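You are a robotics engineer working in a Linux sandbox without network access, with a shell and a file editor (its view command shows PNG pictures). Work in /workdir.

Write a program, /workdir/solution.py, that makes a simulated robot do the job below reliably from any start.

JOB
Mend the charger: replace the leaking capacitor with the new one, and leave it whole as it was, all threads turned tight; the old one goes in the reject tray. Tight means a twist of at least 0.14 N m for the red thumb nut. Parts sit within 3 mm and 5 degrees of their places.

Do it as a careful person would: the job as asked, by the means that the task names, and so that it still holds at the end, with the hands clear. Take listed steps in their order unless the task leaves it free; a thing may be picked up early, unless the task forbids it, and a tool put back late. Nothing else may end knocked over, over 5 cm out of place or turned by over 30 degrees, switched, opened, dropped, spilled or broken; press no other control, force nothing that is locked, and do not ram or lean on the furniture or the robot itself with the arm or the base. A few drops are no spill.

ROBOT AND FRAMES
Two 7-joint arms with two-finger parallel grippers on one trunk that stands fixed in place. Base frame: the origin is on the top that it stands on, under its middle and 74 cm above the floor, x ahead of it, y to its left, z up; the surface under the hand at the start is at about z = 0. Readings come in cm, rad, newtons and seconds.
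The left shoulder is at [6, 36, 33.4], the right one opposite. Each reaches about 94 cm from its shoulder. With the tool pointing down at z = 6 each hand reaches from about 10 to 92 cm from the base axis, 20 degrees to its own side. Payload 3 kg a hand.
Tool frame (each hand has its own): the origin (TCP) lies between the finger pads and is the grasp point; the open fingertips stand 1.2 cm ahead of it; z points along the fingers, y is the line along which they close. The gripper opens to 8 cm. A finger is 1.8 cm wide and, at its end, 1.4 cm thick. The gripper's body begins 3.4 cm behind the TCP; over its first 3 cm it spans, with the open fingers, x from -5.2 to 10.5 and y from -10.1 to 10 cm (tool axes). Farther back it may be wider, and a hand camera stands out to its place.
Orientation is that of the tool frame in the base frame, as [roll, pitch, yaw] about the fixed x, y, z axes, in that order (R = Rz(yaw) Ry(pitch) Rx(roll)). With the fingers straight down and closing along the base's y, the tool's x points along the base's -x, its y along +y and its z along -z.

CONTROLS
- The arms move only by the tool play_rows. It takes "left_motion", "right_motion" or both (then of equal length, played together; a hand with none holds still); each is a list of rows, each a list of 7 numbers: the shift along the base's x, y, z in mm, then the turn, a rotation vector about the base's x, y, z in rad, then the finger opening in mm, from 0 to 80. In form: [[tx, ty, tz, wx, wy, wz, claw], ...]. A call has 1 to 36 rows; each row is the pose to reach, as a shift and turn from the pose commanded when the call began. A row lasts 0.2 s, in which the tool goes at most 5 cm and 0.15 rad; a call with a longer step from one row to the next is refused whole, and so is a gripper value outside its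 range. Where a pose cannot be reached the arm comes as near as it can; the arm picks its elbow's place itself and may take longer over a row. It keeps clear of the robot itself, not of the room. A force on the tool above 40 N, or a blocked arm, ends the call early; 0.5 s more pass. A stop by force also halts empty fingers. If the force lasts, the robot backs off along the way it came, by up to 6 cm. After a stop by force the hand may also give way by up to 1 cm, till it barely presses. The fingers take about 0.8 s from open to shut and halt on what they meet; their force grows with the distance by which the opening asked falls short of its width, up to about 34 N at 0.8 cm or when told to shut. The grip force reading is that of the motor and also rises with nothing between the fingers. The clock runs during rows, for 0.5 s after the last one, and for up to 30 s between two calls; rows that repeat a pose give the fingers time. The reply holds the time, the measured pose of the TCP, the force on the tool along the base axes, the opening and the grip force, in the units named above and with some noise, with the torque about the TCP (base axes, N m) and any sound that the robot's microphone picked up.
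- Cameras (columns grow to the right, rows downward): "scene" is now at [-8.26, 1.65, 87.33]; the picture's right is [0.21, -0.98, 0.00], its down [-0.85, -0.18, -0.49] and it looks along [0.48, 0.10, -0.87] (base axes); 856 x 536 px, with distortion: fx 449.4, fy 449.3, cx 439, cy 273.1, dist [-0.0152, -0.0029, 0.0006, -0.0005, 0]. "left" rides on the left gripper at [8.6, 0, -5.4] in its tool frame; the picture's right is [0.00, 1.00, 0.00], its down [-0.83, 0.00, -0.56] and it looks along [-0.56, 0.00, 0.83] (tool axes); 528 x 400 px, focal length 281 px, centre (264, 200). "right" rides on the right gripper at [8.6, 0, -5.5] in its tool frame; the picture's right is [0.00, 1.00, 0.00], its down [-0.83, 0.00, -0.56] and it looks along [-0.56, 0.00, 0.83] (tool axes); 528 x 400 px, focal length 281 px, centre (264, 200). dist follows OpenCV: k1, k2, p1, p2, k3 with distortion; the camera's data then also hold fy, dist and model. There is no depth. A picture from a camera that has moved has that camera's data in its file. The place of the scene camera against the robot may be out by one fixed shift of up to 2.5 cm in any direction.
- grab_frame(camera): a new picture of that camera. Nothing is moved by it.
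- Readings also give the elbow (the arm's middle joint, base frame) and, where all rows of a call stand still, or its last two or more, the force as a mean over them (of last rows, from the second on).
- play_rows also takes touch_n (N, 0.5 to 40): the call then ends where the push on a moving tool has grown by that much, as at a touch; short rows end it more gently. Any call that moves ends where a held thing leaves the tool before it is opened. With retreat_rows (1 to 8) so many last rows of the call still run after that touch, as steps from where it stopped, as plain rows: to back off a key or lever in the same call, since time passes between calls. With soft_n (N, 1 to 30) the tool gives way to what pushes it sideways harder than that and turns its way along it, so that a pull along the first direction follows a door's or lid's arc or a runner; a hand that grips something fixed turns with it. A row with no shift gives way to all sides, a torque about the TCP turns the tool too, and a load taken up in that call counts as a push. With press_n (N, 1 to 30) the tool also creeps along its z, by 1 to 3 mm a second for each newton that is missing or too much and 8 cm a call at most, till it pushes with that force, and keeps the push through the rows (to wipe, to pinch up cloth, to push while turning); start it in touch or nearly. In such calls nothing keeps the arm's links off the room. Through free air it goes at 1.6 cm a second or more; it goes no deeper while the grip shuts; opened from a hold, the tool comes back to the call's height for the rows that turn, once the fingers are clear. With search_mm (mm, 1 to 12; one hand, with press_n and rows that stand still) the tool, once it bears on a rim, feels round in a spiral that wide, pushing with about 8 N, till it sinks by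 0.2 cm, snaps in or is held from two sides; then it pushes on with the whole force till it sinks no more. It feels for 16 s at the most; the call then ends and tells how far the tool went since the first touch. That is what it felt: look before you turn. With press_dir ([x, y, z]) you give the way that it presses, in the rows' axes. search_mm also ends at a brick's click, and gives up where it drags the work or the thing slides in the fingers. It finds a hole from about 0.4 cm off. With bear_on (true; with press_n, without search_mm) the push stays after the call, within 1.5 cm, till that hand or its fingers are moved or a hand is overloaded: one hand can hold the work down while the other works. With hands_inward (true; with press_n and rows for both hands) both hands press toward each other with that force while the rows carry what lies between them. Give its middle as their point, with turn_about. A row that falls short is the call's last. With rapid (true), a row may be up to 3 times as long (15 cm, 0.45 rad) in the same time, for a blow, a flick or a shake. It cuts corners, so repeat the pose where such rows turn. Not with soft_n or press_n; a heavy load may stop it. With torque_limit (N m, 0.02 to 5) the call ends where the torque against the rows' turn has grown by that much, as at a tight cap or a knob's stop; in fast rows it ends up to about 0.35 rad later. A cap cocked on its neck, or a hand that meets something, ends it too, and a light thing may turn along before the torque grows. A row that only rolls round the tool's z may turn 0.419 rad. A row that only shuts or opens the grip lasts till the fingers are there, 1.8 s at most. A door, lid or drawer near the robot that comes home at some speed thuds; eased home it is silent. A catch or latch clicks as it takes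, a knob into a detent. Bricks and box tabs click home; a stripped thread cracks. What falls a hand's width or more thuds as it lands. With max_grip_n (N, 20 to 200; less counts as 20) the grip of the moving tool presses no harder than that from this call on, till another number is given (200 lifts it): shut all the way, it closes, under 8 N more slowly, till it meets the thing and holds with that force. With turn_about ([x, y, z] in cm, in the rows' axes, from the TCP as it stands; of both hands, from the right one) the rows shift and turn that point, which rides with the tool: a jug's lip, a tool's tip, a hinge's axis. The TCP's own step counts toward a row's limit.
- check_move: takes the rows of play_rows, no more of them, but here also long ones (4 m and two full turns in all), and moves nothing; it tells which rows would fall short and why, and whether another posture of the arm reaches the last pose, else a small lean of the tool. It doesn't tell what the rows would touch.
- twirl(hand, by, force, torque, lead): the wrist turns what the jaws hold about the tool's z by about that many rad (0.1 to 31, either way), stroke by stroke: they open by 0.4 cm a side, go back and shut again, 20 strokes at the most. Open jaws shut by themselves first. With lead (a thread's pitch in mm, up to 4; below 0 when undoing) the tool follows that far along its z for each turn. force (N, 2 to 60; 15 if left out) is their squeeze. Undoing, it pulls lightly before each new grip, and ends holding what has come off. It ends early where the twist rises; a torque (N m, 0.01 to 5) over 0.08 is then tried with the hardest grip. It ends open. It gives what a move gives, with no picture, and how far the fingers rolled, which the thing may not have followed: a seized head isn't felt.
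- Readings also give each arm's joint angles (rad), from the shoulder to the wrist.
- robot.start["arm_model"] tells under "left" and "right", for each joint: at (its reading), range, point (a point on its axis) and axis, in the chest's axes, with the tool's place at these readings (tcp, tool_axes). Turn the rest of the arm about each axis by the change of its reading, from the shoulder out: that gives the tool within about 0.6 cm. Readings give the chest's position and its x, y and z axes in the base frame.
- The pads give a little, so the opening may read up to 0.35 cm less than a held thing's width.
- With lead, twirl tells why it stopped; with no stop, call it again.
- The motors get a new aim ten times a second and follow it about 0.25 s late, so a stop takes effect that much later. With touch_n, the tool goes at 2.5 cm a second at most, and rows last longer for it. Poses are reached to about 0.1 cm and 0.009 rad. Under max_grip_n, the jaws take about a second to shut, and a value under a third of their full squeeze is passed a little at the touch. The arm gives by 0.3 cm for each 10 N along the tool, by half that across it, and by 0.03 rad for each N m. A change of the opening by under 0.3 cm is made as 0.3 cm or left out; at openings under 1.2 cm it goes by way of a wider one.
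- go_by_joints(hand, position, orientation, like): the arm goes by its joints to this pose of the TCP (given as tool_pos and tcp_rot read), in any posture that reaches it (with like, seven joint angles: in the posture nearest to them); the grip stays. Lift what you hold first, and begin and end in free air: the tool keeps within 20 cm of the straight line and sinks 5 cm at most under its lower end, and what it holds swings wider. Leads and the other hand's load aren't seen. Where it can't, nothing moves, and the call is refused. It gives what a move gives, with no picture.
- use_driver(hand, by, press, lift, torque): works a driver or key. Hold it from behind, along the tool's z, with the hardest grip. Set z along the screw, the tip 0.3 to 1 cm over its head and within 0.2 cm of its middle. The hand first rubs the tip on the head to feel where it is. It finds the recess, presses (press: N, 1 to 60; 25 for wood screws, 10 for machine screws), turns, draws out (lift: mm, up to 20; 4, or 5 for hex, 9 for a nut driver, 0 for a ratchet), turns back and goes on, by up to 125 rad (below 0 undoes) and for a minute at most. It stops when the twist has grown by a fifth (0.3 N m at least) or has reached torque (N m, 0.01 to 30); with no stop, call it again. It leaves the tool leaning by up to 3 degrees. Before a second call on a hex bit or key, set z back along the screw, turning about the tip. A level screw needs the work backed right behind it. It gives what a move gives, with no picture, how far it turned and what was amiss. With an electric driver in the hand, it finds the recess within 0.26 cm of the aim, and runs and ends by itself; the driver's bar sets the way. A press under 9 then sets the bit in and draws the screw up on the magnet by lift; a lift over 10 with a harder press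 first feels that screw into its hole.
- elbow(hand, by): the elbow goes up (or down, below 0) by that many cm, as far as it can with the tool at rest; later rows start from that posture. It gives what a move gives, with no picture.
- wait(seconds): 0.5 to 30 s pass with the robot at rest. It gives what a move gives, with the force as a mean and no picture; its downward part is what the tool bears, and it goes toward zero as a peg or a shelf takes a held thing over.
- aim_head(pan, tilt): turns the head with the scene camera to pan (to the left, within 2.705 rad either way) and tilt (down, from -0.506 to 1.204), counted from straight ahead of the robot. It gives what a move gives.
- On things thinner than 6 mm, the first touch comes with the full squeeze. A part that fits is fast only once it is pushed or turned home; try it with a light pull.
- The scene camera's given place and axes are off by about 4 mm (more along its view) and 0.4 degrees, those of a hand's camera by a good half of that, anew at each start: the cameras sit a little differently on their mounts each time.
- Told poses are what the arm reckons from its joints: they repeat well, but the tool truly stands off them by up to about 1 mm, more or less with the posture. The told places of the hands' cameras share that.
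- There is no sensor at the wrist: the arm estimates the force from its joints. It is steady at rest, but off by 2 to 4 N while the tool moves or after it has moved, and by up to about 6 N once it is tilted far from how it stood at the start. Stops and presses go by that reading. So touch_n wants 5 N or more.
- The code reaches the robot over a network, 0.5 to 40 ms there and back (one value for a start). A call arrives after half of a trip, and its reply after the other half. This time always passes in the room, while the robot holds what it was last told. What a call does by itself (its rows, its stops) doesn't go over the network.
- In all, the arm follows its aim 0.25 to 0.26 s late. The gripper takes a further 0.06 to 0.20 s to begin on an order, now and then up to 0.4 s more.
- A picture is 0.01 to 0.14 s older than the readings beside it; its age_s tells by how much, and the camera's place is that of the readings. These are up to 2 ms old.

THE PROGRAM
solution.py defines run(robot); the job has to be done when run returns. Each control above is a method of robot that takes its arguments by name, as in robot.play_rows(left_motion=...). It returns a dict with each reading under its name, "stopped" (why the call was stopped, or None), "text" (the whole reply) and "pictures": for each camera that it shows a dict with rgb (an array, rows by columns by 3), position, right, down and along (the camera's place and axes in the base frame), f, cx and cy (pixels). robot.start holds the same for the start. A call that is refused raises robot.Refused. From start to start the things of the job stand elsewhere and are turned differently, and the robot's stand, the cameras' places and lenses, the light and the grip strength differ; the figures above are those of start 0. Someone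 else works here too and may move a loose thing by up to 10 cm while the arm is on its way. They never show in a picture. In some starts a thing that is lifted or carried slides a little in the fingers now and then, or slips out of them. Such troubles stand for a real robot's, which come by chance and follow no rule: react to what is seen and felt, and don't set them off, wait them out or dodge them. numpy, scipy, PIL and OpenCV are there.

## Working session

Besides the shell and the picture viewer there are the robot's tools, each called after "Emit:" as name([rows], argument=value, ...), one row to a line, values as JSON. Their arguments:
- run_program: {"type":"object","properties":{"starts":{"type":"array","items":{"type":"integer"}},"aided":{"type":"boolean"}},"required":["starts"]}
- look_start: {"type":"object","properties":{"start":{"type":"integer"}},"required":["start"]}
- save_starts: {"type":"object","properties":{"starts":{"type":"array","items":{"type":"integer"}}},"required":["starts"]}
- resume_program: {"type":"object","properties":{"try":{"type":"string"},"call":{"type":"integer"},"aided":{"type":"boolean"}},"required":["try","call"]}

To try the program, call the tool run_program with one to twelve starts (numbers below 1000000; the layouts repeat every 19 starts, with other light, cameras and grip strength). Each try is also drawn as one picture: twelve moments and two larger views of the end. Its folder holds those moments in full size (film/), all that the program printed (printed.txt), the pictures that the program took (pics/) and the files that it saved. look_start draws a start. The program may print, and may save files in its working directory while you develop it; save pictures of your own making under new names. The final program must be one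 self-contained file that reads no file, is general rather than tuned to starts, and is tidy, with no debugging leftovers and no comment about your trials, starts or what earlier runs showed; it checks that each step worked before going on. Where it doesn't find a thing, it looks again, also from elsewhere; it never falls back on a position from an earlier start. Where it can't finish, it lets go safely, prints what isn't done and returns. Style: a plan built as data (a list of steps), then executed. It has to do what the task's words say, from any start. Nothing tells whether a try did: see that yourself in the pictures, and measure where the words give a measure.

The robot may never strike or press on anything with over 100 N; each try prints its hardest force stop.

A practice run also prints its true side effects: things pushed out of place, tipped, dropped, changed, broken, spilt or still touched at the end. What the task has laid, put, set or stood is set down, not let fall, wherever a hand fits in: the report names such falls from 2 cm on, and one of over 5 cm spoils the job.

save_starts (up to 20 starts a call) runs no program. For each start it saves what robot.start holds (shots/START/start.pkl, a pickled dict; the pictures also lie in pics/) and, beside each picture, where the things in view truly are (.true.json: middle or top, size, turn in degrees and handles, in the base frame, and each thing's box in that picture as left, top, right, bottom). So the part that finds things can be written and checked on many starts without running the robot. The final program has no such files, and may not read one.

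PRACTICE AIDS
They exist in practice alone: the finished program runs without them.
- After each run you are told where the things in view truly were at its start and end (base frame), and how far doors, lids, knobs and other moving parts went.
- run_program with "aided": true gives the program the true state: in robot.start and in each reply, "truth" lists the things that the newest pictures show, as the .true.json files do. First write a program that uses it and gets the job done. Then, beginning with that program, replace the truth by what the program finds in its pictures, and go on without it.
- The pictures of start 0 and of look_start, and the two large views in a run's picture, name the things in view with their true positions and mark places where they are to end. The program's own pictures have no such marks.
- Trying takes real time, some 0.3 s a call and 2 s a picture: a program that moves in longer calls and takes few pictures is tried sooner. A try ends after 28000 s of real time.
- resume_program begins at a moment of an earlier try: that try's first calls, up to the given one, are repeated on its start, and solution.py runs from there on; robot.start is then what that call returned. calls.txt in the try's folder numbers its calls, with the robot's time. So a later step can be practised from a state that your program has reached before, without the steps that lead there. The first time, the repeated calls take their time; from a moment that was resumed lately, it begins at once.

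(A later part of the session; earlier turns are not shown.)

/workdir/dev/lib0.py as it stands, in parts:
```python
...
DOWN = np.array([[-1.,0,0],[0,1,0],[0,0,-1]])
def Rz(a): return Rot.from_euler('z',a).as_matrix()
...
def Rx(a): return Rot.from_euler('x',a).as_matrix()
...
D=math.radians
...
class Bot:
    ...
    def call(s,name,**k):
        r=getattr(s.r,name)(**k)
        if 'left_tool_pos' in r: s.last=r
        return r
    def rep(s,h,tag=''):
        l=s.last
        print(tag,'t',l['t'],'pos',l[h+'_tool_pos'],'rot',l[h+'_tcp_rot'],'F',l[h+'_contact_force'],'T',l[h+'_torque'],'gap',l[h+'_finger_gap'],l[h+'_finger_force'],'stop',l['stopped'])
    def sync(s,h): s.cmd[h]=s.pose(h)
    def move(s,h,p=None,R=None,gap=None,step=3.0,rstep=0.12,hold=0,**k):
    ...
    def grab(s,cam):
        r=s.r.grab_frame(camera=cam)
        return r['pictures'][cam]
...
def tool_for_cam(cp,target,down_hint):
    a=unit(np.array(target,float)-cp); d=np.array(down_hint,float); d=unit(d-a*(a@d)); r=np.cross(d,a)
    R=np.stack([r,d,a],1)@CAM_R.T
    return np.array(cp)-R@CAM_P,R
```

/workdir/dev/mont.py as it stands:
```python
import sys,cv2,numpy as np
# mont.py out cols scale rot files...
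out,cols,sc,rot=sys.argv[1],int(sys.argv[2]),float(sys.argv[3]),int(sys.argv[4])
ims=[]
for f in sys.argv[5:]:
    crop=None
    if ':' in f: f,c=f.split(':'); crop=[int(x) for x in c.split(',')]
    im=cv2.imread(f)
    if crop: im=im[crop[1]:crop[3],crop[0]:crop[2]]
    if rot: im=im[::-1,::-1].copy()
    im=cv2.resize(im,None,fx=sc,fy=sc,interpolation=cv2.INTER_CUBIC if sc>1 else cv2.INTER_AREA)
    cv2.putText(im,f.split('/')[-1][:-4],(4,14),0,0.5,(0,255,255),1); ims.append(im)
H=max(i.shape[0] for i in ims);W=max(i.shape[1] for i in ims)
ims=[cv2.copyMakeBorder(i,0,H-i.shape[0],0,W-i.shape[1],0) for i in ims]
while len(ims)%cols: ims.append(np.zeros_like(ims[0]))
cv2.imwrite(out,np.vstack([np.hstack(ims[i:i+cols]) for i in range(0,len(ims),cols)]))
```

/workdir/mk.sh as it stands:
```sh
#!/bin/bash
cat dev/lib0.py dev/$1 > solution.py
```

View /tmp/m.png

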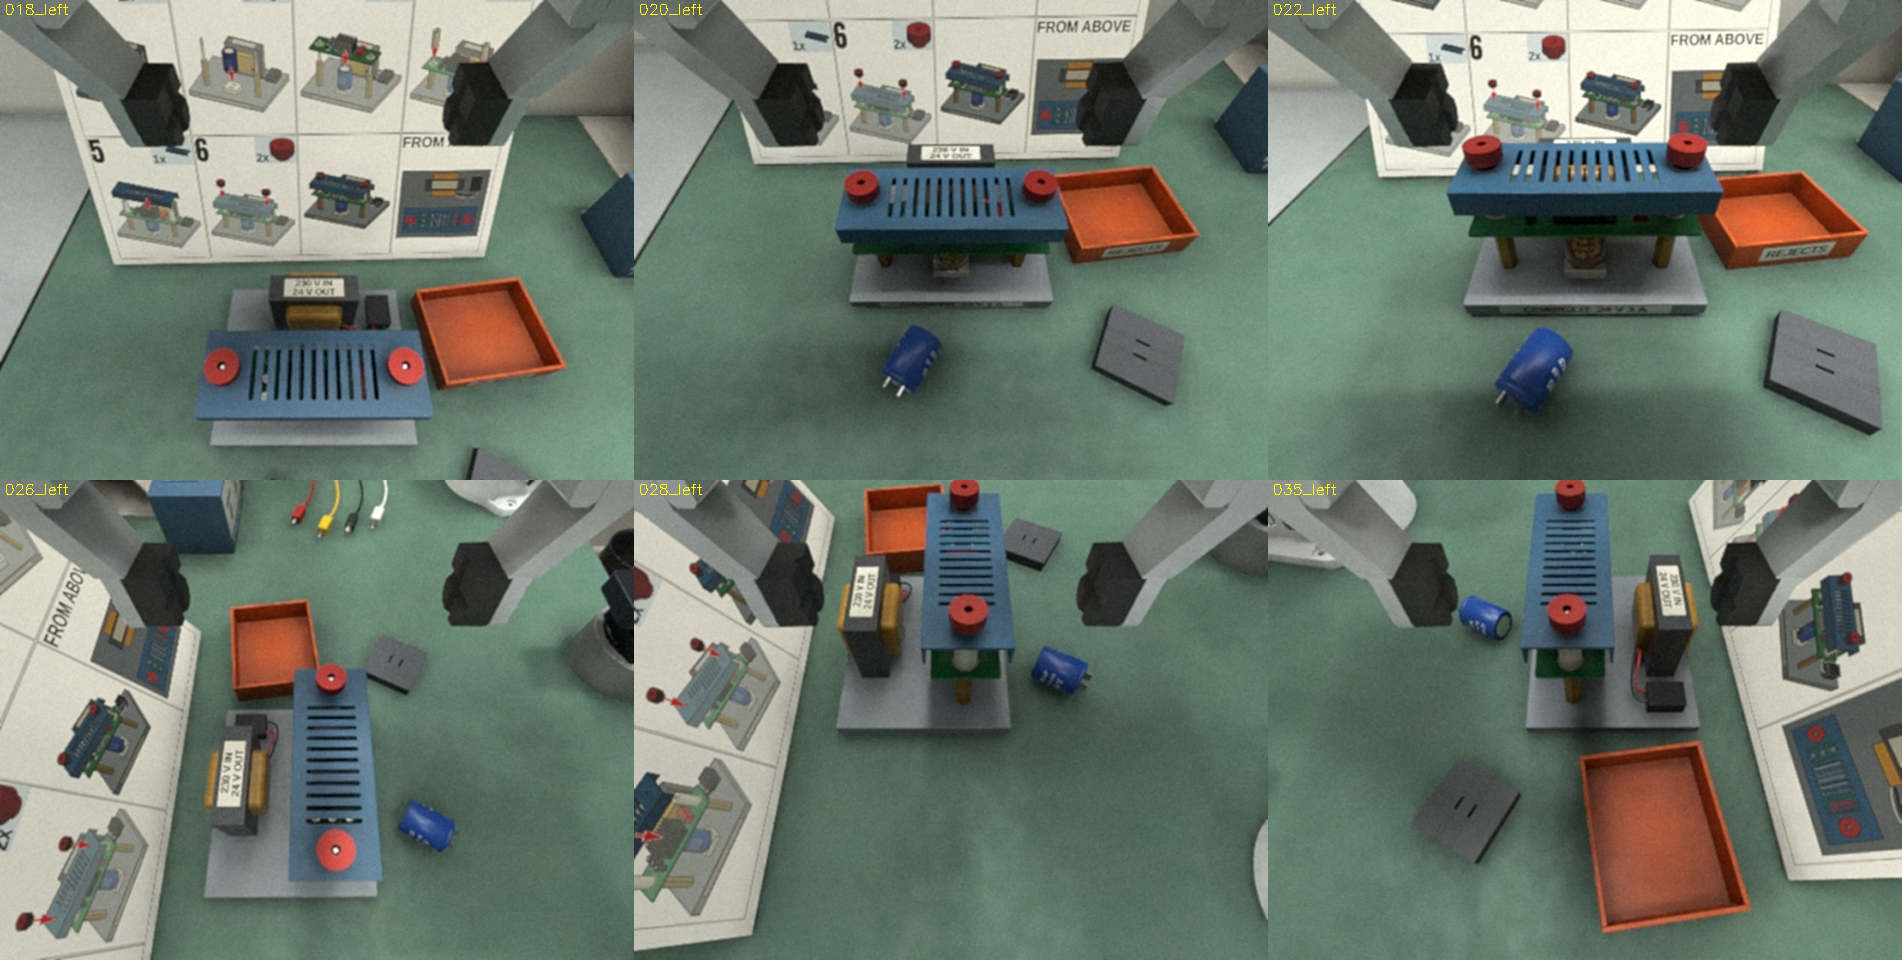

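```bash
cd /workdir
cat > dev/e2.py <<'E'
def run(robot):
    b=Bot(robot)
    b.move('left',[40,20,35])
    p,R=tool_for_cam(np.array([40,-8.,38.5]),[40,20,38.5],[0,0,1])
    print(p,R)
    b.move('right',p,Rz(D(90))@DOWN); b.rep('right')
    r=b.move('right',p,R); b.rep('right'); print(r['text'])
    b.grab('right')
    b.move('left',None,Rz(D(90))@DOWN); b.rep('left'); b.grab('right')
    b.move('left',None,Rz(D(-90))@DOWN if 0 else DOWN,gap=30,hold=3); b.rep('left'); b.grab('right');b.grab('left')
    b.move('left',None,Rz(D(-90))@DOWN); b.rep('left'); b.grab('right')
    b.move('left',gap=0,hold=4); b.rep('left'); b.grab('right');b.grab('left')
    b.move('left',None,DOWN,gap=80)
    b.move('left',[40,15,38.5],Rx(D(-90))@DOWN); b.rep('left'); b.grab('right')
    print(robot.check_move(left_motion=[[-200,0,-300,0,0,0,80]]))
E
./mk.sh e2.py
```

```text
(no output)
```

Emit:
run_program(starts=[0])

```text
start 0: the program ran to its end; ended at 27 s after 18 calls; force stops 0; side effects: none; picture: runs/003_start0/film.png
truly, at the start (base frame, cm): regulator board middle [32.8, 15.0, 7.9], turned -90.0 degrees; slotted guard middle [32.8, 15.0, 9.5], turned -90.0 degrees; new capacitor middle [24.1, 18.1, 1.5], turned 151.0 degrees; red thumb nut middle [32.8, 20.8, 10.9], turned -90.0 degrees; red thumb nut middle [32.8, 9.2, 10.9], turned -90.0 degrees; leaking capacitor middle [32.8, 15.0, 4.2], turned -90.0 degrees; reject tray top [38.5, -1.2, 0.4], turned 97.0 degrees; charger leaflet middle [56.7, 16.7, 13.3], turned -89.0 degrees; reject tray middle [38.5, -1.2, 1.4], turned -83.0 degrees; charger middle [36.0, 15.0, 5.6], turned -90.0 degrees; red plug middle [36.3, -26.2, 0.7], turned -20.0 degrees; yellow plug middle [32.6, -23.4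, 0.7], turned -20.0 degrees; capacitor holder middle [25.1, 0.4, 0.6], turned -119.0 degrees; black plug middle [28.7, -24.2, 0.7], turned -20.0 degrees
truly, at the end (base frame, cm): regulator board middle [32.8, 15.0, 7.9], turned -90.0 degrees; slotted guard middle [32.8, 15.0, 9.5], turned -90.0 degrees; new capacitor middle [24.1, 18.1, 1.5], turned 151.0 degrees; red thumb nut middle [32.8, 20.8, 10.9], turned -90.0 degrees; red thumb nut middle [32.8, 9.2, 10.9], turned -90.0 degrees; leaking capacitor middle [32.8, 15.0, 4.2], turned -90.0 degrees; reject tray top [38.5, -1.2, 0.4], turned 97.0 degrees; charger leaflet middle [56.7, 16.7, 13.3], turned -89.0 degrees; charger middle [36.0, 15.0, 5.6], turned -90.0 degrees; reject tray middle [38.5, -1.2, 1.4], turned -83.0 degrees; capacitor holder middle [25.1, 0.4, 0.6], turned -119.0 degrees
[40.     1.34  42.554] [[ 0.    -1.     0.   ]
 [-0.562  0.     0.827]
 [-0.827  0.    -0.562]]
 t 5.3 pos [39.95, 1.31, 42.57] rot [3.138, -0.003, -1.571] F [-0.8, 1.0, 0.1] T [-0.12, -0.18, -0.08] gap 8.0 0.2 stop None
 t 7.6 pos [39.94, 1.32, 42.58] rot [3.142, 0.972, -1.571] F [0.1, 1.0, -0.8] T [0.12, 0.08, -0.24] gap 8.0 0.0 stop None
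t: 7.6
left_tool_pos: [39.97, 20.02, 35.01]
left_tcp_rot: [-3.141, 0.002, -3.141]
left_contact_force: [1.9, -0.2, 1.6]
left_torque: [-0.06, 0.35, 0.05]
left_finger_gap: 8.0
left_finger_force: 0.0
left_joint angles: [0.169, -0.567, 0.244, 2.56, 0.143, 1.138, 0.316]
left_elbow: [-4.4, 35.79, 64.32]
right_tool_pos: [39.94, 1.32, 42.58]
right_tcp_rot: [3.142, 0.972, -1.571]
right_contact_force: [0.1, 1.0, -0.8]
right_torque: [0.12, 0.08, -0.24]
right_finger_gap: 8.0
right_finger_force: 0.0
right_joint angles: [0.944, -0.428, -0.22, 2.482, 1.105, 0.67, -1.628]
right_elbow: [4.09, -41.72, 65.5]
right joints allow a turn about the tool's z of: [3.665, -3.491]
chest position: [0.01, -0.01, 33.39]
chest axes: [[1.0, 0.0, 0.0], [0.0, 1.0, 0.0], [0.0, 0.0, 1.0]]
head pan, tilt: [0.209, 1.054]
 t 11.0 pos [40.0, 19.98, 34.99] rot [3.14, 0.0, -1.573] F [1.1, -0.9, -1.1] T [0.12, 0.19, -0.06] gap 8.0 0.1 stop None
 t 15.0 pos [39.97, 19.99, 34.99] rot [3.14, -0.003, -3.136] F [2.9, 0.9, 1.0] T [-0.17, 0.2, -0.07] gap 2.95 0.0 stop None
 t 18.5 pos [39.97, 20.02, 34.99] rot [3.14, -0.002, 1.571] F [1.0, -0.2, 0.8] T [-0.08, 0.11, -0.04] gap 2.95 0.0 stop None
 t 20.5 pos [39.97, 20.03, 34.98] rot [3.14, -0.002, 1.571] F [1.0, 0.1, 0.9] T [-0.1, 0.11, -0.06] gap 0.0 26.0 stop None
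 t 27.2 pos [39.95, 15.01, 38.54] rot [-1.571, 0.003, -3.138] F [-0.5, -0.4, -2.5] T [-0.21, -0.15, 0.13] gap 8.0 0.0 stop None
{'stopped': None, 'text': 'left hand would fall short: row 1 (row 1: joint 4 at its end (1 is at the shoulder); short by 16.9 cm and 0.0 rad; no clear posture reaches the last pose from here; it does with the tool turned by [-0.192, 0.0, -0.192] rad about the base axes)', 'left hand would fall short': 'row 1 (row 1: joint 4 at its end (1 is at the shoulder); short by 16.9 cm and 0.0 rad; no clear posture reaches the last pose from here; it does with the tool turned by [-0.192, 0.0, -0.192] rad about the base axes)', 'pictures': {}}
```

```bash
cd /workdir; P=runs/003_start0/pics; ls $P/*.png; f=($P/*right.png);  g=($P/*left.png); python3 dev/mont.py /tmp/m.png 3 1.2 1 ${f[1]} ${f[2]} ${f[3]} ${f[5]} ${f[6]} ${g[2]}
```

```text
runs/003_start0/pics/000_left.png
runs/003_start0/pics/000_right.png
runs/003_start0/pics/000_scene.png
runs/003_start0/pics/005_right.png
runs/003_start0/pics/008_right.png
runs/003_start0/pics/010_right.png
runs/003_start0/pics/011_left.png
runs/003_start0/pics/014_right.png
runs/003_start0/pics/016_right.png
runs/003_start0/pics/017_left.png
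runs/003_start0/pics/021_right.png
```

View /tmp/m.png

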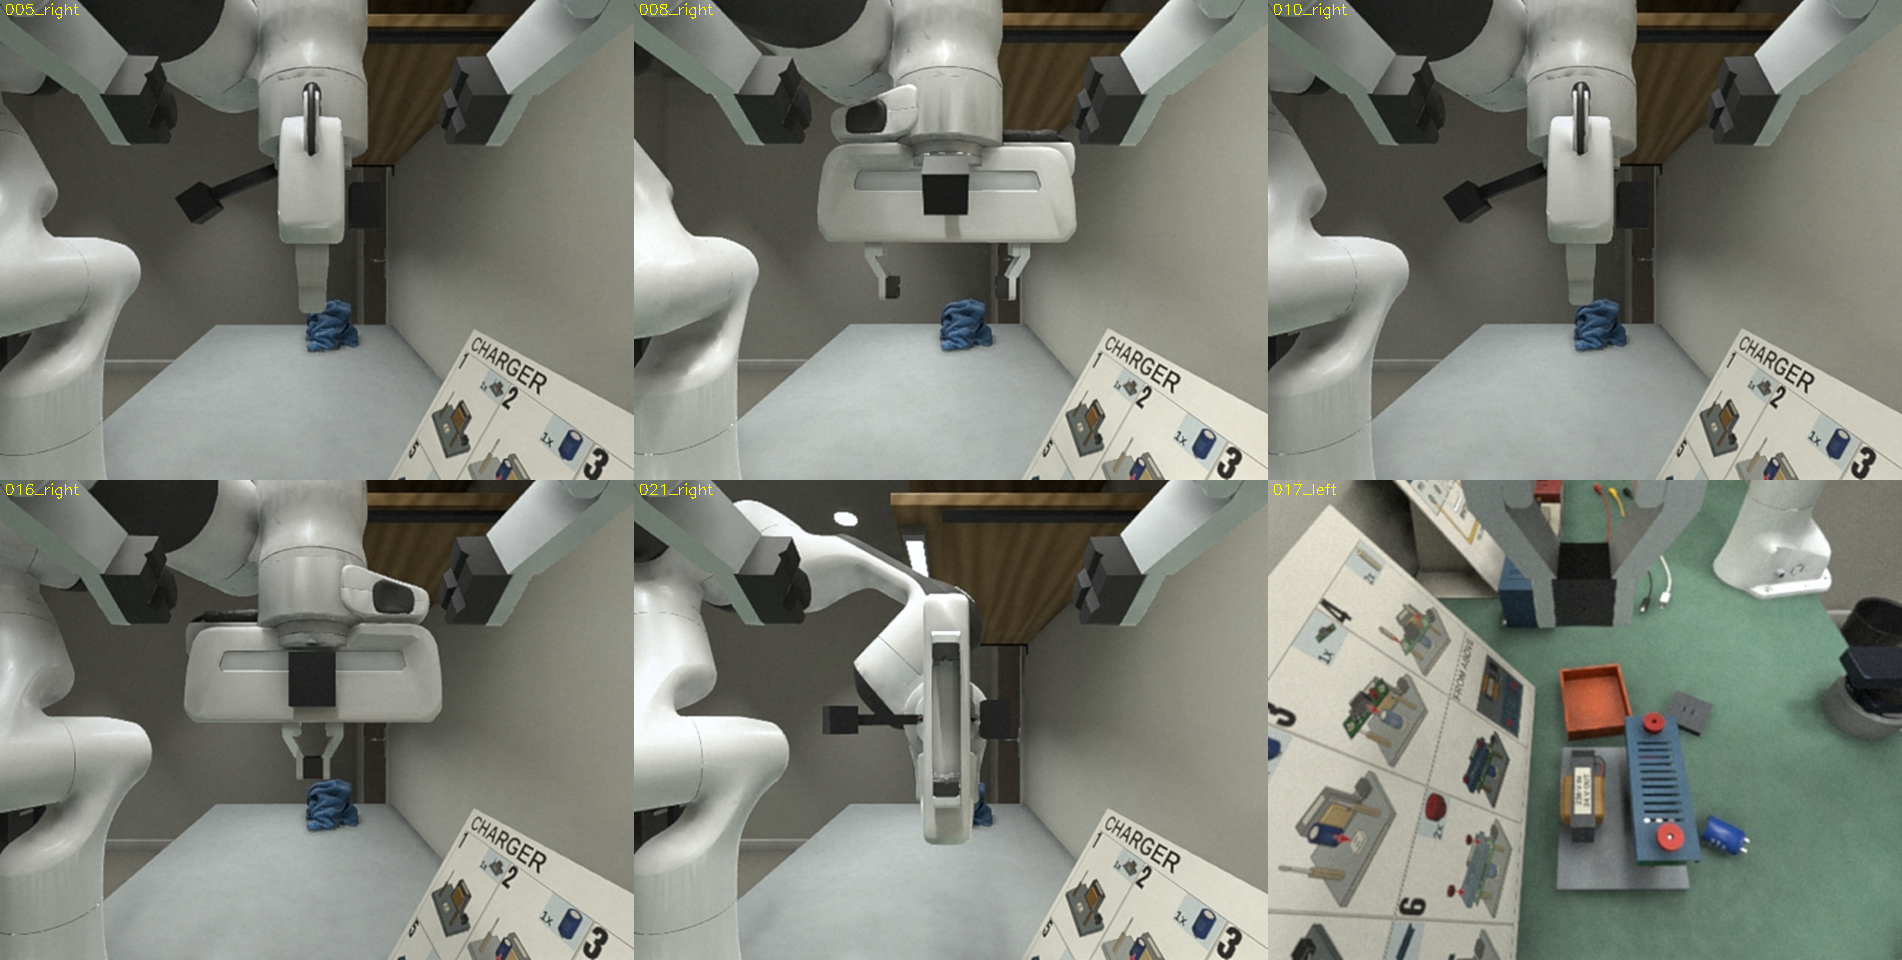

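```bash
cd /workdir
cat >> dev/lib0.py <<'E'
def truth(r,name):
    return [(t.get('centre'),t.get('yaw'),t.get('tilt')) for t in r.get('truth',[]) if name in t['name']]
def extra(r):
    std=('t:','left_','right_','chest','head pan','left joints','right joints')
    return ' | '.join(l for l in r['text'].split('\n') if not l.startswith(std))
E
cat > dev/e3.py <<'E'
def run(robot):
    b=Bot(robot); h='right'
    b.move('left',[38,45,35])
    R=Rz(D(90))@DOWN
    b.move(h,[32.8,9.2,20],R,gap=40); b.rep(h); b.grab(h)
    b.move(h,[32.8,9.2,11.7],step=1.5,hold=2); b.rep(h); b.grab(h)
    for i in range(6):
        r=b.call('twirl',hand=h,by=-3.14,force=25,lead=-1.5); b.rep(h); print(extra(r))
        r2=robot.grab_frame(camera=h); print([t for t in r2['truth'] if 'nut' in t['name']] if isinstance(r2['truth'],list) else r2['truth'])
        if r[h+'_finger_gap']<2.4: break
E
./mk.sh e3.py
```

```text
(no output)
```

Emit:
run_program(starts=[0], aided=true)

```text
start 0: the program ran to its end; ended at 138 s after 17 calls; force stops 0; side effects: none; picture: runs/004_start0/film.png
truly, at the start (base frame, cm): regulator board middle [32.8, 15.0, 7.9], turned -90.0 degrees; slotted guard middle [32.8, 15.0, 9.5], turned -90.0 degrees; new capacitor middle [24.1, 18.1, 1.5], turned 151.0 degrees; red thumb nut middle [32.8, 20.8, 10.9], turned -90.0 degrees; red thumb nut middle [32.8, 9.2, 10.9], turned -90.0 degrees; leaking capacitor middle [32.8, 15.0, 4.2], turned -90.0 degrees; reject tray top [38.5, -1.2, 0.4], turned 97.0 degrees; charger leaflet middle [56.7, 16.7, 13.3], turned -89.0 degrees; reject tray middle [38.5, -1.2, 1.4], turned -83.0 degrees; charger middle [36.0, 15.0, 5.6], turned -90.0 degrees; red plug middle [36.3, -26.2,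 0.7], turned -20.0 degrees; yellow plug middle [32.6, -23.4, 0.7], turned -20.0 degrees; capacitor holder middle [25.1, 0.4, 0.6], turned -119.0 degrees; black plug middle [28.7, -24.2, 0.7], turned -20.0 degrees
truly, at the end (base frame, cm): regulator board middle [32.8, 15.0, 7.9], turned -90.0 degrees; slotted guard middle [32.8, 15.0, 9.5], turned -90.0 degrees; new capacitor middle [24.1, 18.1, 1.5], turned 151.0 degrees; red thumb nut middle [32.8, 20.8, 10.9], turned -90.0 degrees; red thumb nut middle [32.8, 9.2, 11.2], turned -97.0 degrees; leaking capacitor middle [32.8, 15.0, 4.2], turned -90.0 degrees; charger middle [36.0, 15.0, 5.6], turned -90.0 degrees; capacitor holder middle [25.1, 0.4, 0.6], turned -119.0 degrees; reject tray middle [38.5, -1.2, 1.4], turned -83.0 degrees; charger leaflet middle [56.7, 16.7, 13.3], turned -89.0 degrees; yellow plug middle [32.6, -23.4, 0.7], turned -20.0 degrees; black plug middle [28.7, -24.2, 0.7], turned -20.0 degrees; red plug middle [36.3, -26.2, 0.7], turned -20.0 degrees; white plug middle [25.0, -25.4, 0.7], turned -20.0 degrees
05, 0.01] gap 3.42 0.1 stop None
fingers rolled: -3.142 | strokes: 2
[{'name': 'red thumb nut', 'centre': [32.8, 20.8, 10.9], 'size': [2.2, 2.2, 1.4], 'yaw': -90.0, 'tilt': 0, 'foot_top_z': [10.2, 11.6]}, {'name': 'red thumb nut', 'centre': [32.8, 9.2, 11.0], 'size': [2.2, 2.2, 1.4], 'yaw': 90.0, 'tilt': 0, 'foot_top_z': [10.3, 11.7]}]
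 t 48.0 pos [32.77, 9.24, 11.83] rot [3.14, -0.002, -0.525] F [-1.8, 0.1, 0.3] T [-0.05, -0.23, -0.04] gap 3.39 0.1 stop None
fingers rolled: -3.142 | strokes: 3
[{'name': 'red thumb nut', 'centre': [32.8, 20.8, 10.9], 'size': [2.2, 2.2, 1.4], 'yaw': -90.0, 'tilt': 0, 'foot_top_z': [10.2, 11.6]}, {'name': 'red thumb nut', 'centre': [32.8, 9.2, 11.0], 'size': [2.2, 2.2, 1.4], 'yaw': -97.0, 'tilt': 0, 'foot_top_z': [10.3, 11.7]}]
 t 70.7 pos [32.77, 9.23, 11.86] rot [3.138, 0.0, -0.519] F [-0.4, 0.9, -1.7] T [-0.11, -0.17, -0.06] gap 3.19 0.0 stop None
fingers rolled: -3.142 | strokes: 3
[{'name': 'red thumb nut', 'centre': [32.8, 20.8, 10.9], 'size': [2.2, 2.2, 1.4], 'yaw': -90.0, 'tilt': 0, 'foot_top_z': [10.2, 11.6]}, {'name': 'red thumb nut', 'centre': [32.8, 9.2, 11.1], 'size': [2.2, 2.2, 1.4], 'yaw': 83.0, 'tilt': 0, 'foot_top_z': [10.4, 11.8]}]
 t 93.2 pos [32.79, 9.22, 11.86] rot [3.133, -0.002, -0.524] F [0.0, 1.2, -0.5] T [-0.16, -0.04, -0.01] gap 3.19 0.0 stop None
fingers rolled: -3.142 | strokes: 3
[{'name': 'red thumb nut', 'centre': [32.8, 20.8, 10.9], 'size': [2.2, 2.2, 1.4], 'yaw': -90.0, 'tilt': 0, 'foot_top_z': [10.2, 11.6]}, {'name': 'red thumb nut', 'centre': [32.8, 9.2, 11.1], 'size': [2.2, 2.2, 1.4], 'yaw': -98.0, 'tilt': 0, 'foot_top_z': [10.4, 11.8]}]
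 t 115.8 pos [32.81, 9.22, 11.97] rot [3.129, 0.002, -0.516] F [-0.9, 0.6, -0.3] T [-0.05, -0.07, -0.03] gap 3.19 0.1 stop None
fingers rolled: -3.142 | strokes: 3
[{'name': 'red thumb nut', 'centre': [32.8, 20.8, 10.9], 'size': [2.2, 2.2, 1.4], 'yaw': -90.0, 'tilt': 0, 'foot_top_z': [10.2, 11.6]}, {'name': 'red thumb nut', 'centre': [32.8, 9.2, 11.1], 'size': [2.2, 2.2, 1.4], 'yaw': 82.0, 'tilt': 0, 'foot_top_z': [10.4, 11.8]}]
 t 138.3 pos [32.75, 9.25, 11.99] rot [3.128, 0.002, -0.513] F [-0.6, 1.2, -0.5] T [-0.07, -0.05, -0.03] gap 3.19 0.0 stop None
fingers rolled: -3.142 | strokes: 3
[{'name': 'red thumb nut', 'centre': [32.8, 20.8, 10.9], 'size': [2.2, 2.2, 1.4], 'yaw': -90.0, 'tilt': 0, 'foot_top_z': [10.2, 11.6]}, {'name': 'red thumb nut', 'centre': [32.8, 9.2, 11.2], 'size': [2.2, 2.2, 1.4], 'yaw': -97.0, 'tilt': 0, 'foot_top_z': [10.5, 11.9]}]
```

```bash
cd /workdir; head -c 1200 runs/004_start0/printed.txt; tail -3 runs/004_start0/calls.txt; cat > dev/e3.py <<'E'
def run(robot):
    b=Bot(robot); h='right'
    for i in range(4):
        r=b.call('twirl',hand=h,by=-25,force=25,lead=-1.0); b.rep(h); print(extra(r))
        r2=robot.grab_frame(camera=h); print(truth(r2,'nut'))
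        if r[h+'_finger_gap']<2.4: break
    b.sync(h); b.gap[h]=0
    p,R=b.cmd[h]
    b.move(h,p+[0,0,2],hold=2); b.rep(h); r2=robot.grab_frame(camera=h); print(truth(r2,'nut'))
E
./mk.sh e3.py
```

```text
 t 4.9 pos [32.81, 9.2, 20.01] rot [-3.141, -0.003, -1.571] F [0.1, 1.5, 0.1] T [-0.14, -0.07, 0.03] gap 4.0 0.1 stop None
 t 7.1 pos [32.74, 9.2, 11.67] rot [-3.142, -0.002, -1.574] F [-1.9, 1.2, -1.2] T [-0.09, -0.2, -0.11] gap 4.0 0.0 stop None
 t 18.1 pos [32.78, 9.27, 11.74] rot [-3.141, 0.003, 1.57] F [-0.3, 1.4, 0.6] T [-0.07, -0.05, 0.01] gap 3.42 0.1 stop None
fingers rolled: -3.142 | strokes: 2
[{'name': 'red thumb nut', 'centre': [32.8, 20.8, 10.9], 'size': [2.2, 2.2, 1.4], 'yaw': -90.0, 'tilt': 0, 'foot_top_z': [10.2, 11.6]}, {'name': 'red thumb nut', 'centre': [32.8, 9.2, 11.0], 'size': [2.2, 2.2, 1.4], 'yaw': 90.0, 'tilt': 0, 'foot_top_z': [10.3, 11.7]}]
 t 48.0 pos [32.77, 9.24, 11.83] rot [3.14, -0.002, -0.525] F [-1.8, 0.1, 0.3] T [-0.05, -0.23, -0.04] gap 3.39 0.1 stop None
fingers rolled: -3.142 | strokes: 3
[{'name': 'red thumb nut', 'centre': [32.8, 20.8, 10.9], 'size': [2.2, 2.2, 1.4], 'yaw': -90.0, 'tilt': 0, 'foot_top_z': [10.2, 11.6]}, {'name': 'red thumb nut', 'centre': [32.8, 9.2, 11.0], 'size': [2.2, 2.2, 1.4], 'yaw': -97.0, 'tilt': 0, 'foot_top_z': [10.3, 11.7]}]
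 t 70.7 pos [32.77, 9.23, 11.86] rot [3.138, 0.0, -0.519] F [-0.4, 0.9, -1.7] T [-0.11, -0.15 115.8 s grab_frame
16 138.3 s twirl
17 138.3 s grab_frame
```

Emit:
resume_program(try="runs/004_start0", call=17, aided=true)

```text
start 0: the program ran to its end; ended at 234 s after 6 calls; force stops 0; side effects: power nut is still touched; picture: runs/005_start0/film.png
truly, at the start (base frame, cm): regulator board middle [32.8, 15.0, 7.9], turned -90.0 degrees; slotted guard middle [32.8, 15.0, 9.5], turned -90.0 degrees; new capacitor middle [24.1, 18.1, 1.5], turned 151.0 degrees; red thumb nut middle [32.8, 20.8, 10.9], turned -90.0 degrees; red thumb nut middle [32.8, 9.2, 10.9], turned -90.0 degrees; leaking capacitor middle [32.8, 15.0, 4.2], turned -90.0 degrees; reject tray top [38.5, -1.2, 0.4], turned 97.0 degrees; charger leaflet middle [56.7, 16.7, 13.3], turned -89.0 degrees; reject tray middle [38.5, -1.2, 1.4], turned -83.0 degrees; charger middle [36.0, 15.0, 5.6], turned -90.0 degrees; red plug middle [36.3, -26.2, 0.7], turned -20.0 degrees; yellow plug middle [32.6, -23.4, 0.7], turned -20.0 degrees; capacitor holder middle [25.1, 0.4, 0.6], turned -119.0 degrees; black plug middle [28.7, -24.2, 0.7], turned -20.0 degrees
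truly, at the end (base frame, cm): regulator board middle [32.8, 15.0, 7.9], turned -90.0 degrees; spacer sleeve middle [32.8, 9.2, 8.5], turned -90.0 degrees; slotted guard middle [32.8, 15.0, 9.5], turned -90.0 degrees; new capacitor middle [24.1, 18.1, 1.5], turned 151.0 degrees; red thumb nut middle [32.8, 20.8, 10.9], turned -90.0 degrees; red thumb nut middle [32.7, 9.2, 14.0], turned 43.0 degrees; leaking capacitor middle [32.8, 15.0, 4.2], turned -90.0 degrees; charger middle [36.0, 15.0, 5.6], turned -90.0 degrees; capacitor holder middle [25.1, 0.4, 0.6], turned -119.0 degrees; reject tray middle [38.5, -1.2, 1.4], turned -83.0 degrees; charger leaflet middle [56.7, 16.7, 13.3], turned -89.0 degrees; yellow plug middle [32.6, -23.4, 0.7], turned -20.0 degrees; black plug middle [28.7, -24.2, 0.7], turned -20.0 degrees; red plug middle [36.3, -26.2, 0.7], turned -20.0 degrees; white plug middle [25.0, -25.4, 0.7], turned -20.0 degrees
 t 202.4 pos [32.73, 9.25, 12.2] rot [3.14, 0.016, 1.934] F [-0.9, 2.1, 0.0] T [-0.1, -0.17, 0.03] gap 3.19 0.1 stop None
fingers rolled: -15.01 | strokes: 6
[([32.8, 20.8, 10.9], -90.0, 0), ([32.8, 9.2, 11.4], 43.0, 0)]
 t 232.8 pos [32.66, 9.3, 12.88] rot [3.135, 0.016, 1.936] F [0.6, 2.0, -0.4] T [-0.2, -0.06, -0.06] gap 1.99 23.0 stop it has come off its thread and is still held
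fingers rolled: -6.283 | strokes: 3 | stopped: it has come off its thread and is still held
[([32.8, 20.8, 10.9], -90.0, 0), ([32.7, 9.2, 12.0], 43.0, 2)]
 t 234.0 pos [32.69, 9.27, 14.81] rot [3.135, 0.017, 1.936] F [1.1, 0.7, -0.5] T [-0.02, 0.05, -0.04] gap 1.96 33.9 stop None
[([32.8, 20.8, 10.9], -90.0, 0), ([32.7, 9.2, 14.0], 43.0, 2)]
```

```bash
cd /workdir
tail -8 runs/005_start0/calls.txt; cat >> dev/lib0.py <<'E'
def stroke(b,h,ang,gap_open,gap_shut,lead=0.1,**k):
    """open, turn back by -ang, shut, turn by ang (about base z)"""
    n=int(math.ceil(abs(ang)/0.41)); dz=lead*10*ang/(2*math.pi)
    rows=[[0,0,0,0,0,0,gap_open]]+[[0,0,0,0,0,-ang*(i+1)/n,gap_open] for i in range(n)]+[[0,0,0,0,0,-ang,gap_open],[0,0,0,0,0,-ang,gap_shut]]
    rows+=[[0,0,dz*(i+1)/n,0,0,-ang+ang*(i+1)/n,gap_shut] for i in range(n)]
    r=b.call('play_rows',**{h+'_motion':rows},**k); p,R=b.cmd[h]; b.cmd[h]=(p+[0,0,dz/10],R); b.gap[h]=gap_shut
    return r
E
cat > dev/e3.py <<'E'
def run(robot):
    b=Bot(robot); h='right'; b.gap[h]=0
    R=Rz(D(90))@DOWN
    b.move(h,[32.8,9.2,15],R,hold=2); b.rep(h); b.grab(h)
    b.move(h,[16,-10,15]); b.move(h,[16,-10,3]); b.rep(h);b.grab(h)
    b.move(h,[16,-10,1.0],touch_n=6,step=.3); b.rep(h)
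    b.move(h,gap=40); b.rep(h); print(truth(robot.grab_frame(camera=h),'nut'))
    b.move(h,[16,-10,5]); b.grab(h)
    b.move(h,[16,-10,16]); b.move(h,[32.8,14,16]); b.grab(h)
    b.move(h,[32.8,20.8,16]); b.move(h,None,Rz(D(170))@DOWN); b.move(h,None,Rz(D(255))@DOWN,gap=32); b.rep(h); print(b.last['right_joint angles'])
    b.move(h,[32.8,20.8,11.7],step=1.5,hold=2); b.rep(h)
    for i in range(9):
        r=stroke(b,h,5.0,32,0); b.rep(h); print(b.last['right_joint angles'],extra(r)); 
        if i%2==0: print(truth(robot.grab_frame(camera=h),'nut'))
    p,_=b.cmd[h]
    b.move(h,p+[0,0,.4],hold=3); b.rep(h)
    b.move(h,p+[0,0,3],touch_n=10); b.rep(h);  print(truth(robot.grab_frame(camera=h),'nut'))
E
./mk.sh e3.py
```

```text
16 138.3 s twirl
17 138.3 s grab_frame
18 202.4 s twirl
19 202.5 s grab_frame
20 232.8 s twirl
21 232.9 s grab_frame
22 234.0 s play_rows
23 234.0 s grab_frame
```

Emit:
resume_program(try="runs/005_start0", call=23, aided=true)

```text
start 0: the program ran to its end; ended at 322 s after 34 calls; force stops 1, the hardest at 53 N; side effects: none; picture: runs/006_start0/film.png
truly, at the start (base frame, cm): regulator board middle [32.8, 15.0, 7.9], turned -90.0 degrees; slotted guard middle [32.8, 15.0, 9.5], turned -90.0 degrees; new capacitor middle [24.1, 18.1, 1.5], turned 151.0 degrees; red thumb nut middle [32.8, 20.8, 10.9], turned -90.0 degrees; red thumb nut middle [32.8, 9.2, 10.9], turned -90.0 degrees; leaking capacitor middle [32.8, 15.0, 4.2], turned -90.0 degrees; reject tray top [38.5, -1.2, 0.4], turned 97.0 degrees; charger leaflet middle [56.7, 16.7, 13.3], turned -89.0 degrees; reject tray middle [38.5, -1.2, 1.4], turned -83.0 degrees; charger middle [36.0, 15.0, 5.6], turned -90.0 degrees; red plug middle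 [36.3, -26.2, 0.7], turned -20.0 degrees; yellow plug middle [32.6, -23.4, 0.7], turned -20.0 degrees; capacitor holder middle [25.1, 0.4, 0.6], turned -119.0 degrees; black plug middle [28.7, -24.2, 0.7], turned -20.0 degrees
truly, at the end (base frame, cm): regulator board middle [32.8, 15.0, 7.9], turned -90.0 degrees; spacer sleeve middle [32.8, 20.8, 8.5], turned -90.0 degrees; spacer sleeve middle [32.8, 9.3, 8.5], turned -90.0 degrees; slotted guard middle [32.7, 15.0, 9.5], turned -91.0 degrees; new capacitor middle [24.1, 18.1, 1.5], turned 151.0 degrees; red thumb nut middle [32.8, 20.8, 10.9], turned -89.0 degrees; red thumb nut middle [19.5, -5.9, 0.7], turned 70.0 degrees; leaking capacitor middle [32.8, 15.0, 4.2], turned -90.0 degrees; reject tray top [38.5, -1.2, 0.4], turned 97.0 degrees; charger middle [36.0, 15.0, 5.6], turned -90.0 degrees; capacitor holder middle [25.1, 0.4, 0.6], turned -119.0 degrees; reject tray middle [38.5, -1.2, 1.4], turned -83.0 degrees; charger leaflet middle [56.7, 16.7, 13.3], turned -89.0 degrees; yellow plug middle [32.6, -23.4, 0.7], turned -20.0 degrees; black plug middle [28.7, -24.2, 0.7], turned -20.0 degrees; red plug middle [36.3, -26.2, 0.7], turned -20.0 degrees
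the tool passed its limit at 53 N (the readings are from after the stop); the commanded pose is now the measured one
 t 257.0 pos [33.12, 15.6, 11.57] rot [3.135, 0.005, 2.361] F [-0.5, 1.5, -1.9] T [-0.12, -0.05, 0.01] gap 0.0 26.4 stop None
[-0.133, 1.555, 1.539, 1.991, -1.578, 1.538, -3.644] stops so far: 1, the hardest at 53 N
[([32.8, 20.8, 10.9], -90.0, 0)]
 t 264.8 pos [33.14, 15.58, 11.65] rot [3.135, 0.005, 2.363] F [-1.4, 0.6, -1.6] T [-0.03, -0.21, -0.15] gap 0.0 26.1 stop None
[-0.133, 1.56, 1.543, 1.991, -1.581, 1.543, -3.648] stops so far: 1, the hardest at 53 N
 t 273.1 pos [32.97, 15.68, 11.7] rot [3.136, 0.007, 2.365] F [-0.8, 2.1, -1.3] T [-0.07, -0.07, -0.02] gap 0.0 26.5 stop None
[-0.126, 1.513, 1.52, 1.99, -1.546, 1.504, -3.644] stops so far: 1, the hardest at 53 N
[([32.8, 20.8, 10.9], -89.0, 0)]
 t 280.6 pos [32.96, 15.7, 11.74] rot [3.135, 0.009, 2.362] F [-0.4, 1.2, 0.3] T [-0.15, -0.06, 0.02] gap 0.0 26.3 stop None
[-0.124, 1.496, 1.513, 1.99, -1.534, 1.492, -3.643] stops so far: 1, the hardest at 53 N
 t 288.1 pos [32.99, 15.7, 11.85] rot [3.136, 0.007, 2.37] F [-1.0, 0.1, -1.3] T [0.07, -0.1, 0.03] gap 0.0 26.6 stop None
[-0.126, 1.501, 1.518, 1.99, -1.536, 1.497, -3.651] stops so far: 1, the hardest at 53 N
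[([32.8, 20.8, 10.9], -89.0, 0)]
 t 295.5 pos [33.04, 15.66, 11.96] rot [3.134, 0.007, 2.37] F [-0.4, -0.4, -1.3] T [0.07, -0.08, 0.05] gap 0.0 26.8 stop None
[-0.127, 1.489, 1.515, 1.991, -1.529, 1.489, -3.653] stops so far: 1, the hardest at 53 N
 t 303.3 pos [32.92, 15.7, 12.01] rot [3.137, 0.005, 2.369] F [-0.6, 0.2, 0.7] T [0.11, -0.12, 0.06] gap 0.0 26.7 stop None
[-0.127, 1.499, 1.52, 1.991, -1.534, 1.497, -3.649] stops so far: 1, the hardest at 53 N
[([32.8, 20.8, 10.9], -89.0, 0)]
 t 311.6 pos [33.29, 15.55, 12.07] rot [3.137, 0.008, 2.358] F [-1.5, 1.6, 0.7] T [-0.15, -0.18, 0.03] gap 0.0 26.4 stop None
[-0.131, 1.491, 1.517, 1.99, -1.527, 1.494, -3.646] stops so far: 1, the hardest at 53 N
 t 319.1 pos [33.1, 15.61, 12.13] rot [3.136, 0.007, 2.367] F [-0.7, 0.7, -1.0] T [-0.03, -0.2, -0.05] gap 0.0 26.4 stop None
[-0.131, 1.532, 1.541, 1.99, -1.557, 1.531, -3.651] stops so far: 1, the hardest at 53 N
[([32.8, 20.8, 10.9], -89.0, 0)]
 t 320.6 pos [33.2, 15.55, 12.58] rot [3.136, 0.009, 2.36] F [-0.6, -0.1, 0.3] T [0.08, -0.11, -0.09] gap 0.0 25.9 stop None
 t 322.3 pos [33.28, 15.53, 15.15] rot [3.136, 0.009, 2.36] F [-0.1, -0.2, -0.6] T [0.14, -0.13, -0.12] gap 0.0 26.4 stop None
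[([32.8, 20.8, 10.9], -89.0, 0)]
```

```bash
cd /workdir; ls -d runs/* | tail -1
```

```text
runs/006_start0
```

```bash
cd /workdir; head -14 runs/006_start0/printed.txt | cut -c1-220; sed -n 23,42p runs/006_start0/calls.txt | tr '\n' ';'; P=runs/006_start0/pics; ls $P/*right.png | head -20 | tr '\n' ' '
```

```text
 t 235.7 pos [32.8, 9.22, 14.86] rot [3.137, 0.018, 2.372] F [0.9, 1.6, -1.0] T [0.01, 0.01, 0.05] gap 1.96 33.7 stop None
 t 238.7 pos [19.46, -5.95, 12.46] rot [3.136, 0.016, 2.374] F [-0.4, 0.5, 1.5] T [-0.06, 0.0, 0.07] gap 1.96 33.6 stop None
 t 240.6 pos [19.42, -5.93, 10.45] rot [3.138, 0.016, 2.374] F [-1.4, 2.4, -0.5] T [-0.2, -0.08, 0.04] gap 1.96 33.8 stop None
 t 241.6 pos [19.42, -5.93, 10.45] rot [3.138, 0.016, 2.374] F [-1.5, 2.5, -0.2] T [-0.2, -0.07, 0.03] gap 3.98 0.0 stop None
[([32.8, 20.8, 10.9], -90.0, 0), ([19.5, -5.9, 0.7], 70.0, 0)]
 t 248.5 pos [33.14, 15.52, 12.1] rot [3.136, 0.016, 2.365] F [-0.6, -0.3, 0.0] T [0.06, -0.07, 0.02] gap 3.17 0.1 stop None
[-0.127, 1.494, 1.522, 1.99, -1.532, 1.506, -3.646]
STOP stopped in row 3 (right hand): the force on the tool passed its limit at 53 N (the readings are from after the stop); the commanded pose is now the measured one
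 t 249.6 pos [33.13, 15.61, 11.51] rot [3.138, 0.01, 2.366] F [-0.3, 1.3, 3.1] T [-0.16, -0.02, 0.04] gap 3.18 0.7 stop stopped in row 3 (right hand): the force on the tool passed its limit at 53 N (the readings are from
 t 257.0 pos [33.12, 15.6, 11.57] rot [3.135, 0.005, 2.361] F [-0.5, 1.5, -1.9] T [-0.12, -0.05, 0.01] gap 0.0 26.4 stop None
[-0.133, 1.555, 1.539, 1.991, -1.578, 1.538, -3.644] stops so far: 1, the hardest at 53 N
[([32.8, 20.8, 10.9], -90.0, 0)]
 t 264.8 pos [33.14, 15.58, 11.65] rot [3.135, 0.005, 2.363] F [-1.4, 0.6, -1.6] T [-0.03, -0.21, -0.15] gap 0.0 26.1 stop None
[-0.133, 1.56, 1.543, 1.991, -1.581, 1.543, -3.648] stops so far: 1, the hardest at 53 N
23 234.0 s grab_frame;24 235.7 s play_rows;25 235.8 s grab_frame;26 237.9 s play_rows;27 238.7 s play_rows;28 238.7 s grab_frame;29 240.6 s play_rows;30 241.6 s play_rows;31 241.6 s grab_frame;32 242.3 s play_rows;33 242.4 s grab_frame;34 243.1 s play_rows;35 245.6 s play_rows;36 245.6 s grab_frame;37 246.6 s play_rows;38 247.3 s play_rows;39 248.5 s play_rows;40 249.6 s play_rows;41 257.0 s play_rows;42 257.0 s grab_frame;runs/006_start0/pics/035_right.png runs/006_start0/pics/037_right.png runs/006_start0/pics/040_right.png runs/006_start0/pics/043_right.png runs/006_start0/pics/045_right.png runs/006_start0/pics/049_right.png runs/006_start0/pics/055_right.png runs/006_start0/pics/059_right.png runs/006_start0/pics/063_right.png runs/006_start0/pics/067_right.png runs/006_start0/pics/071_right.png runs/006_start0/pics/074_right.png 
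```

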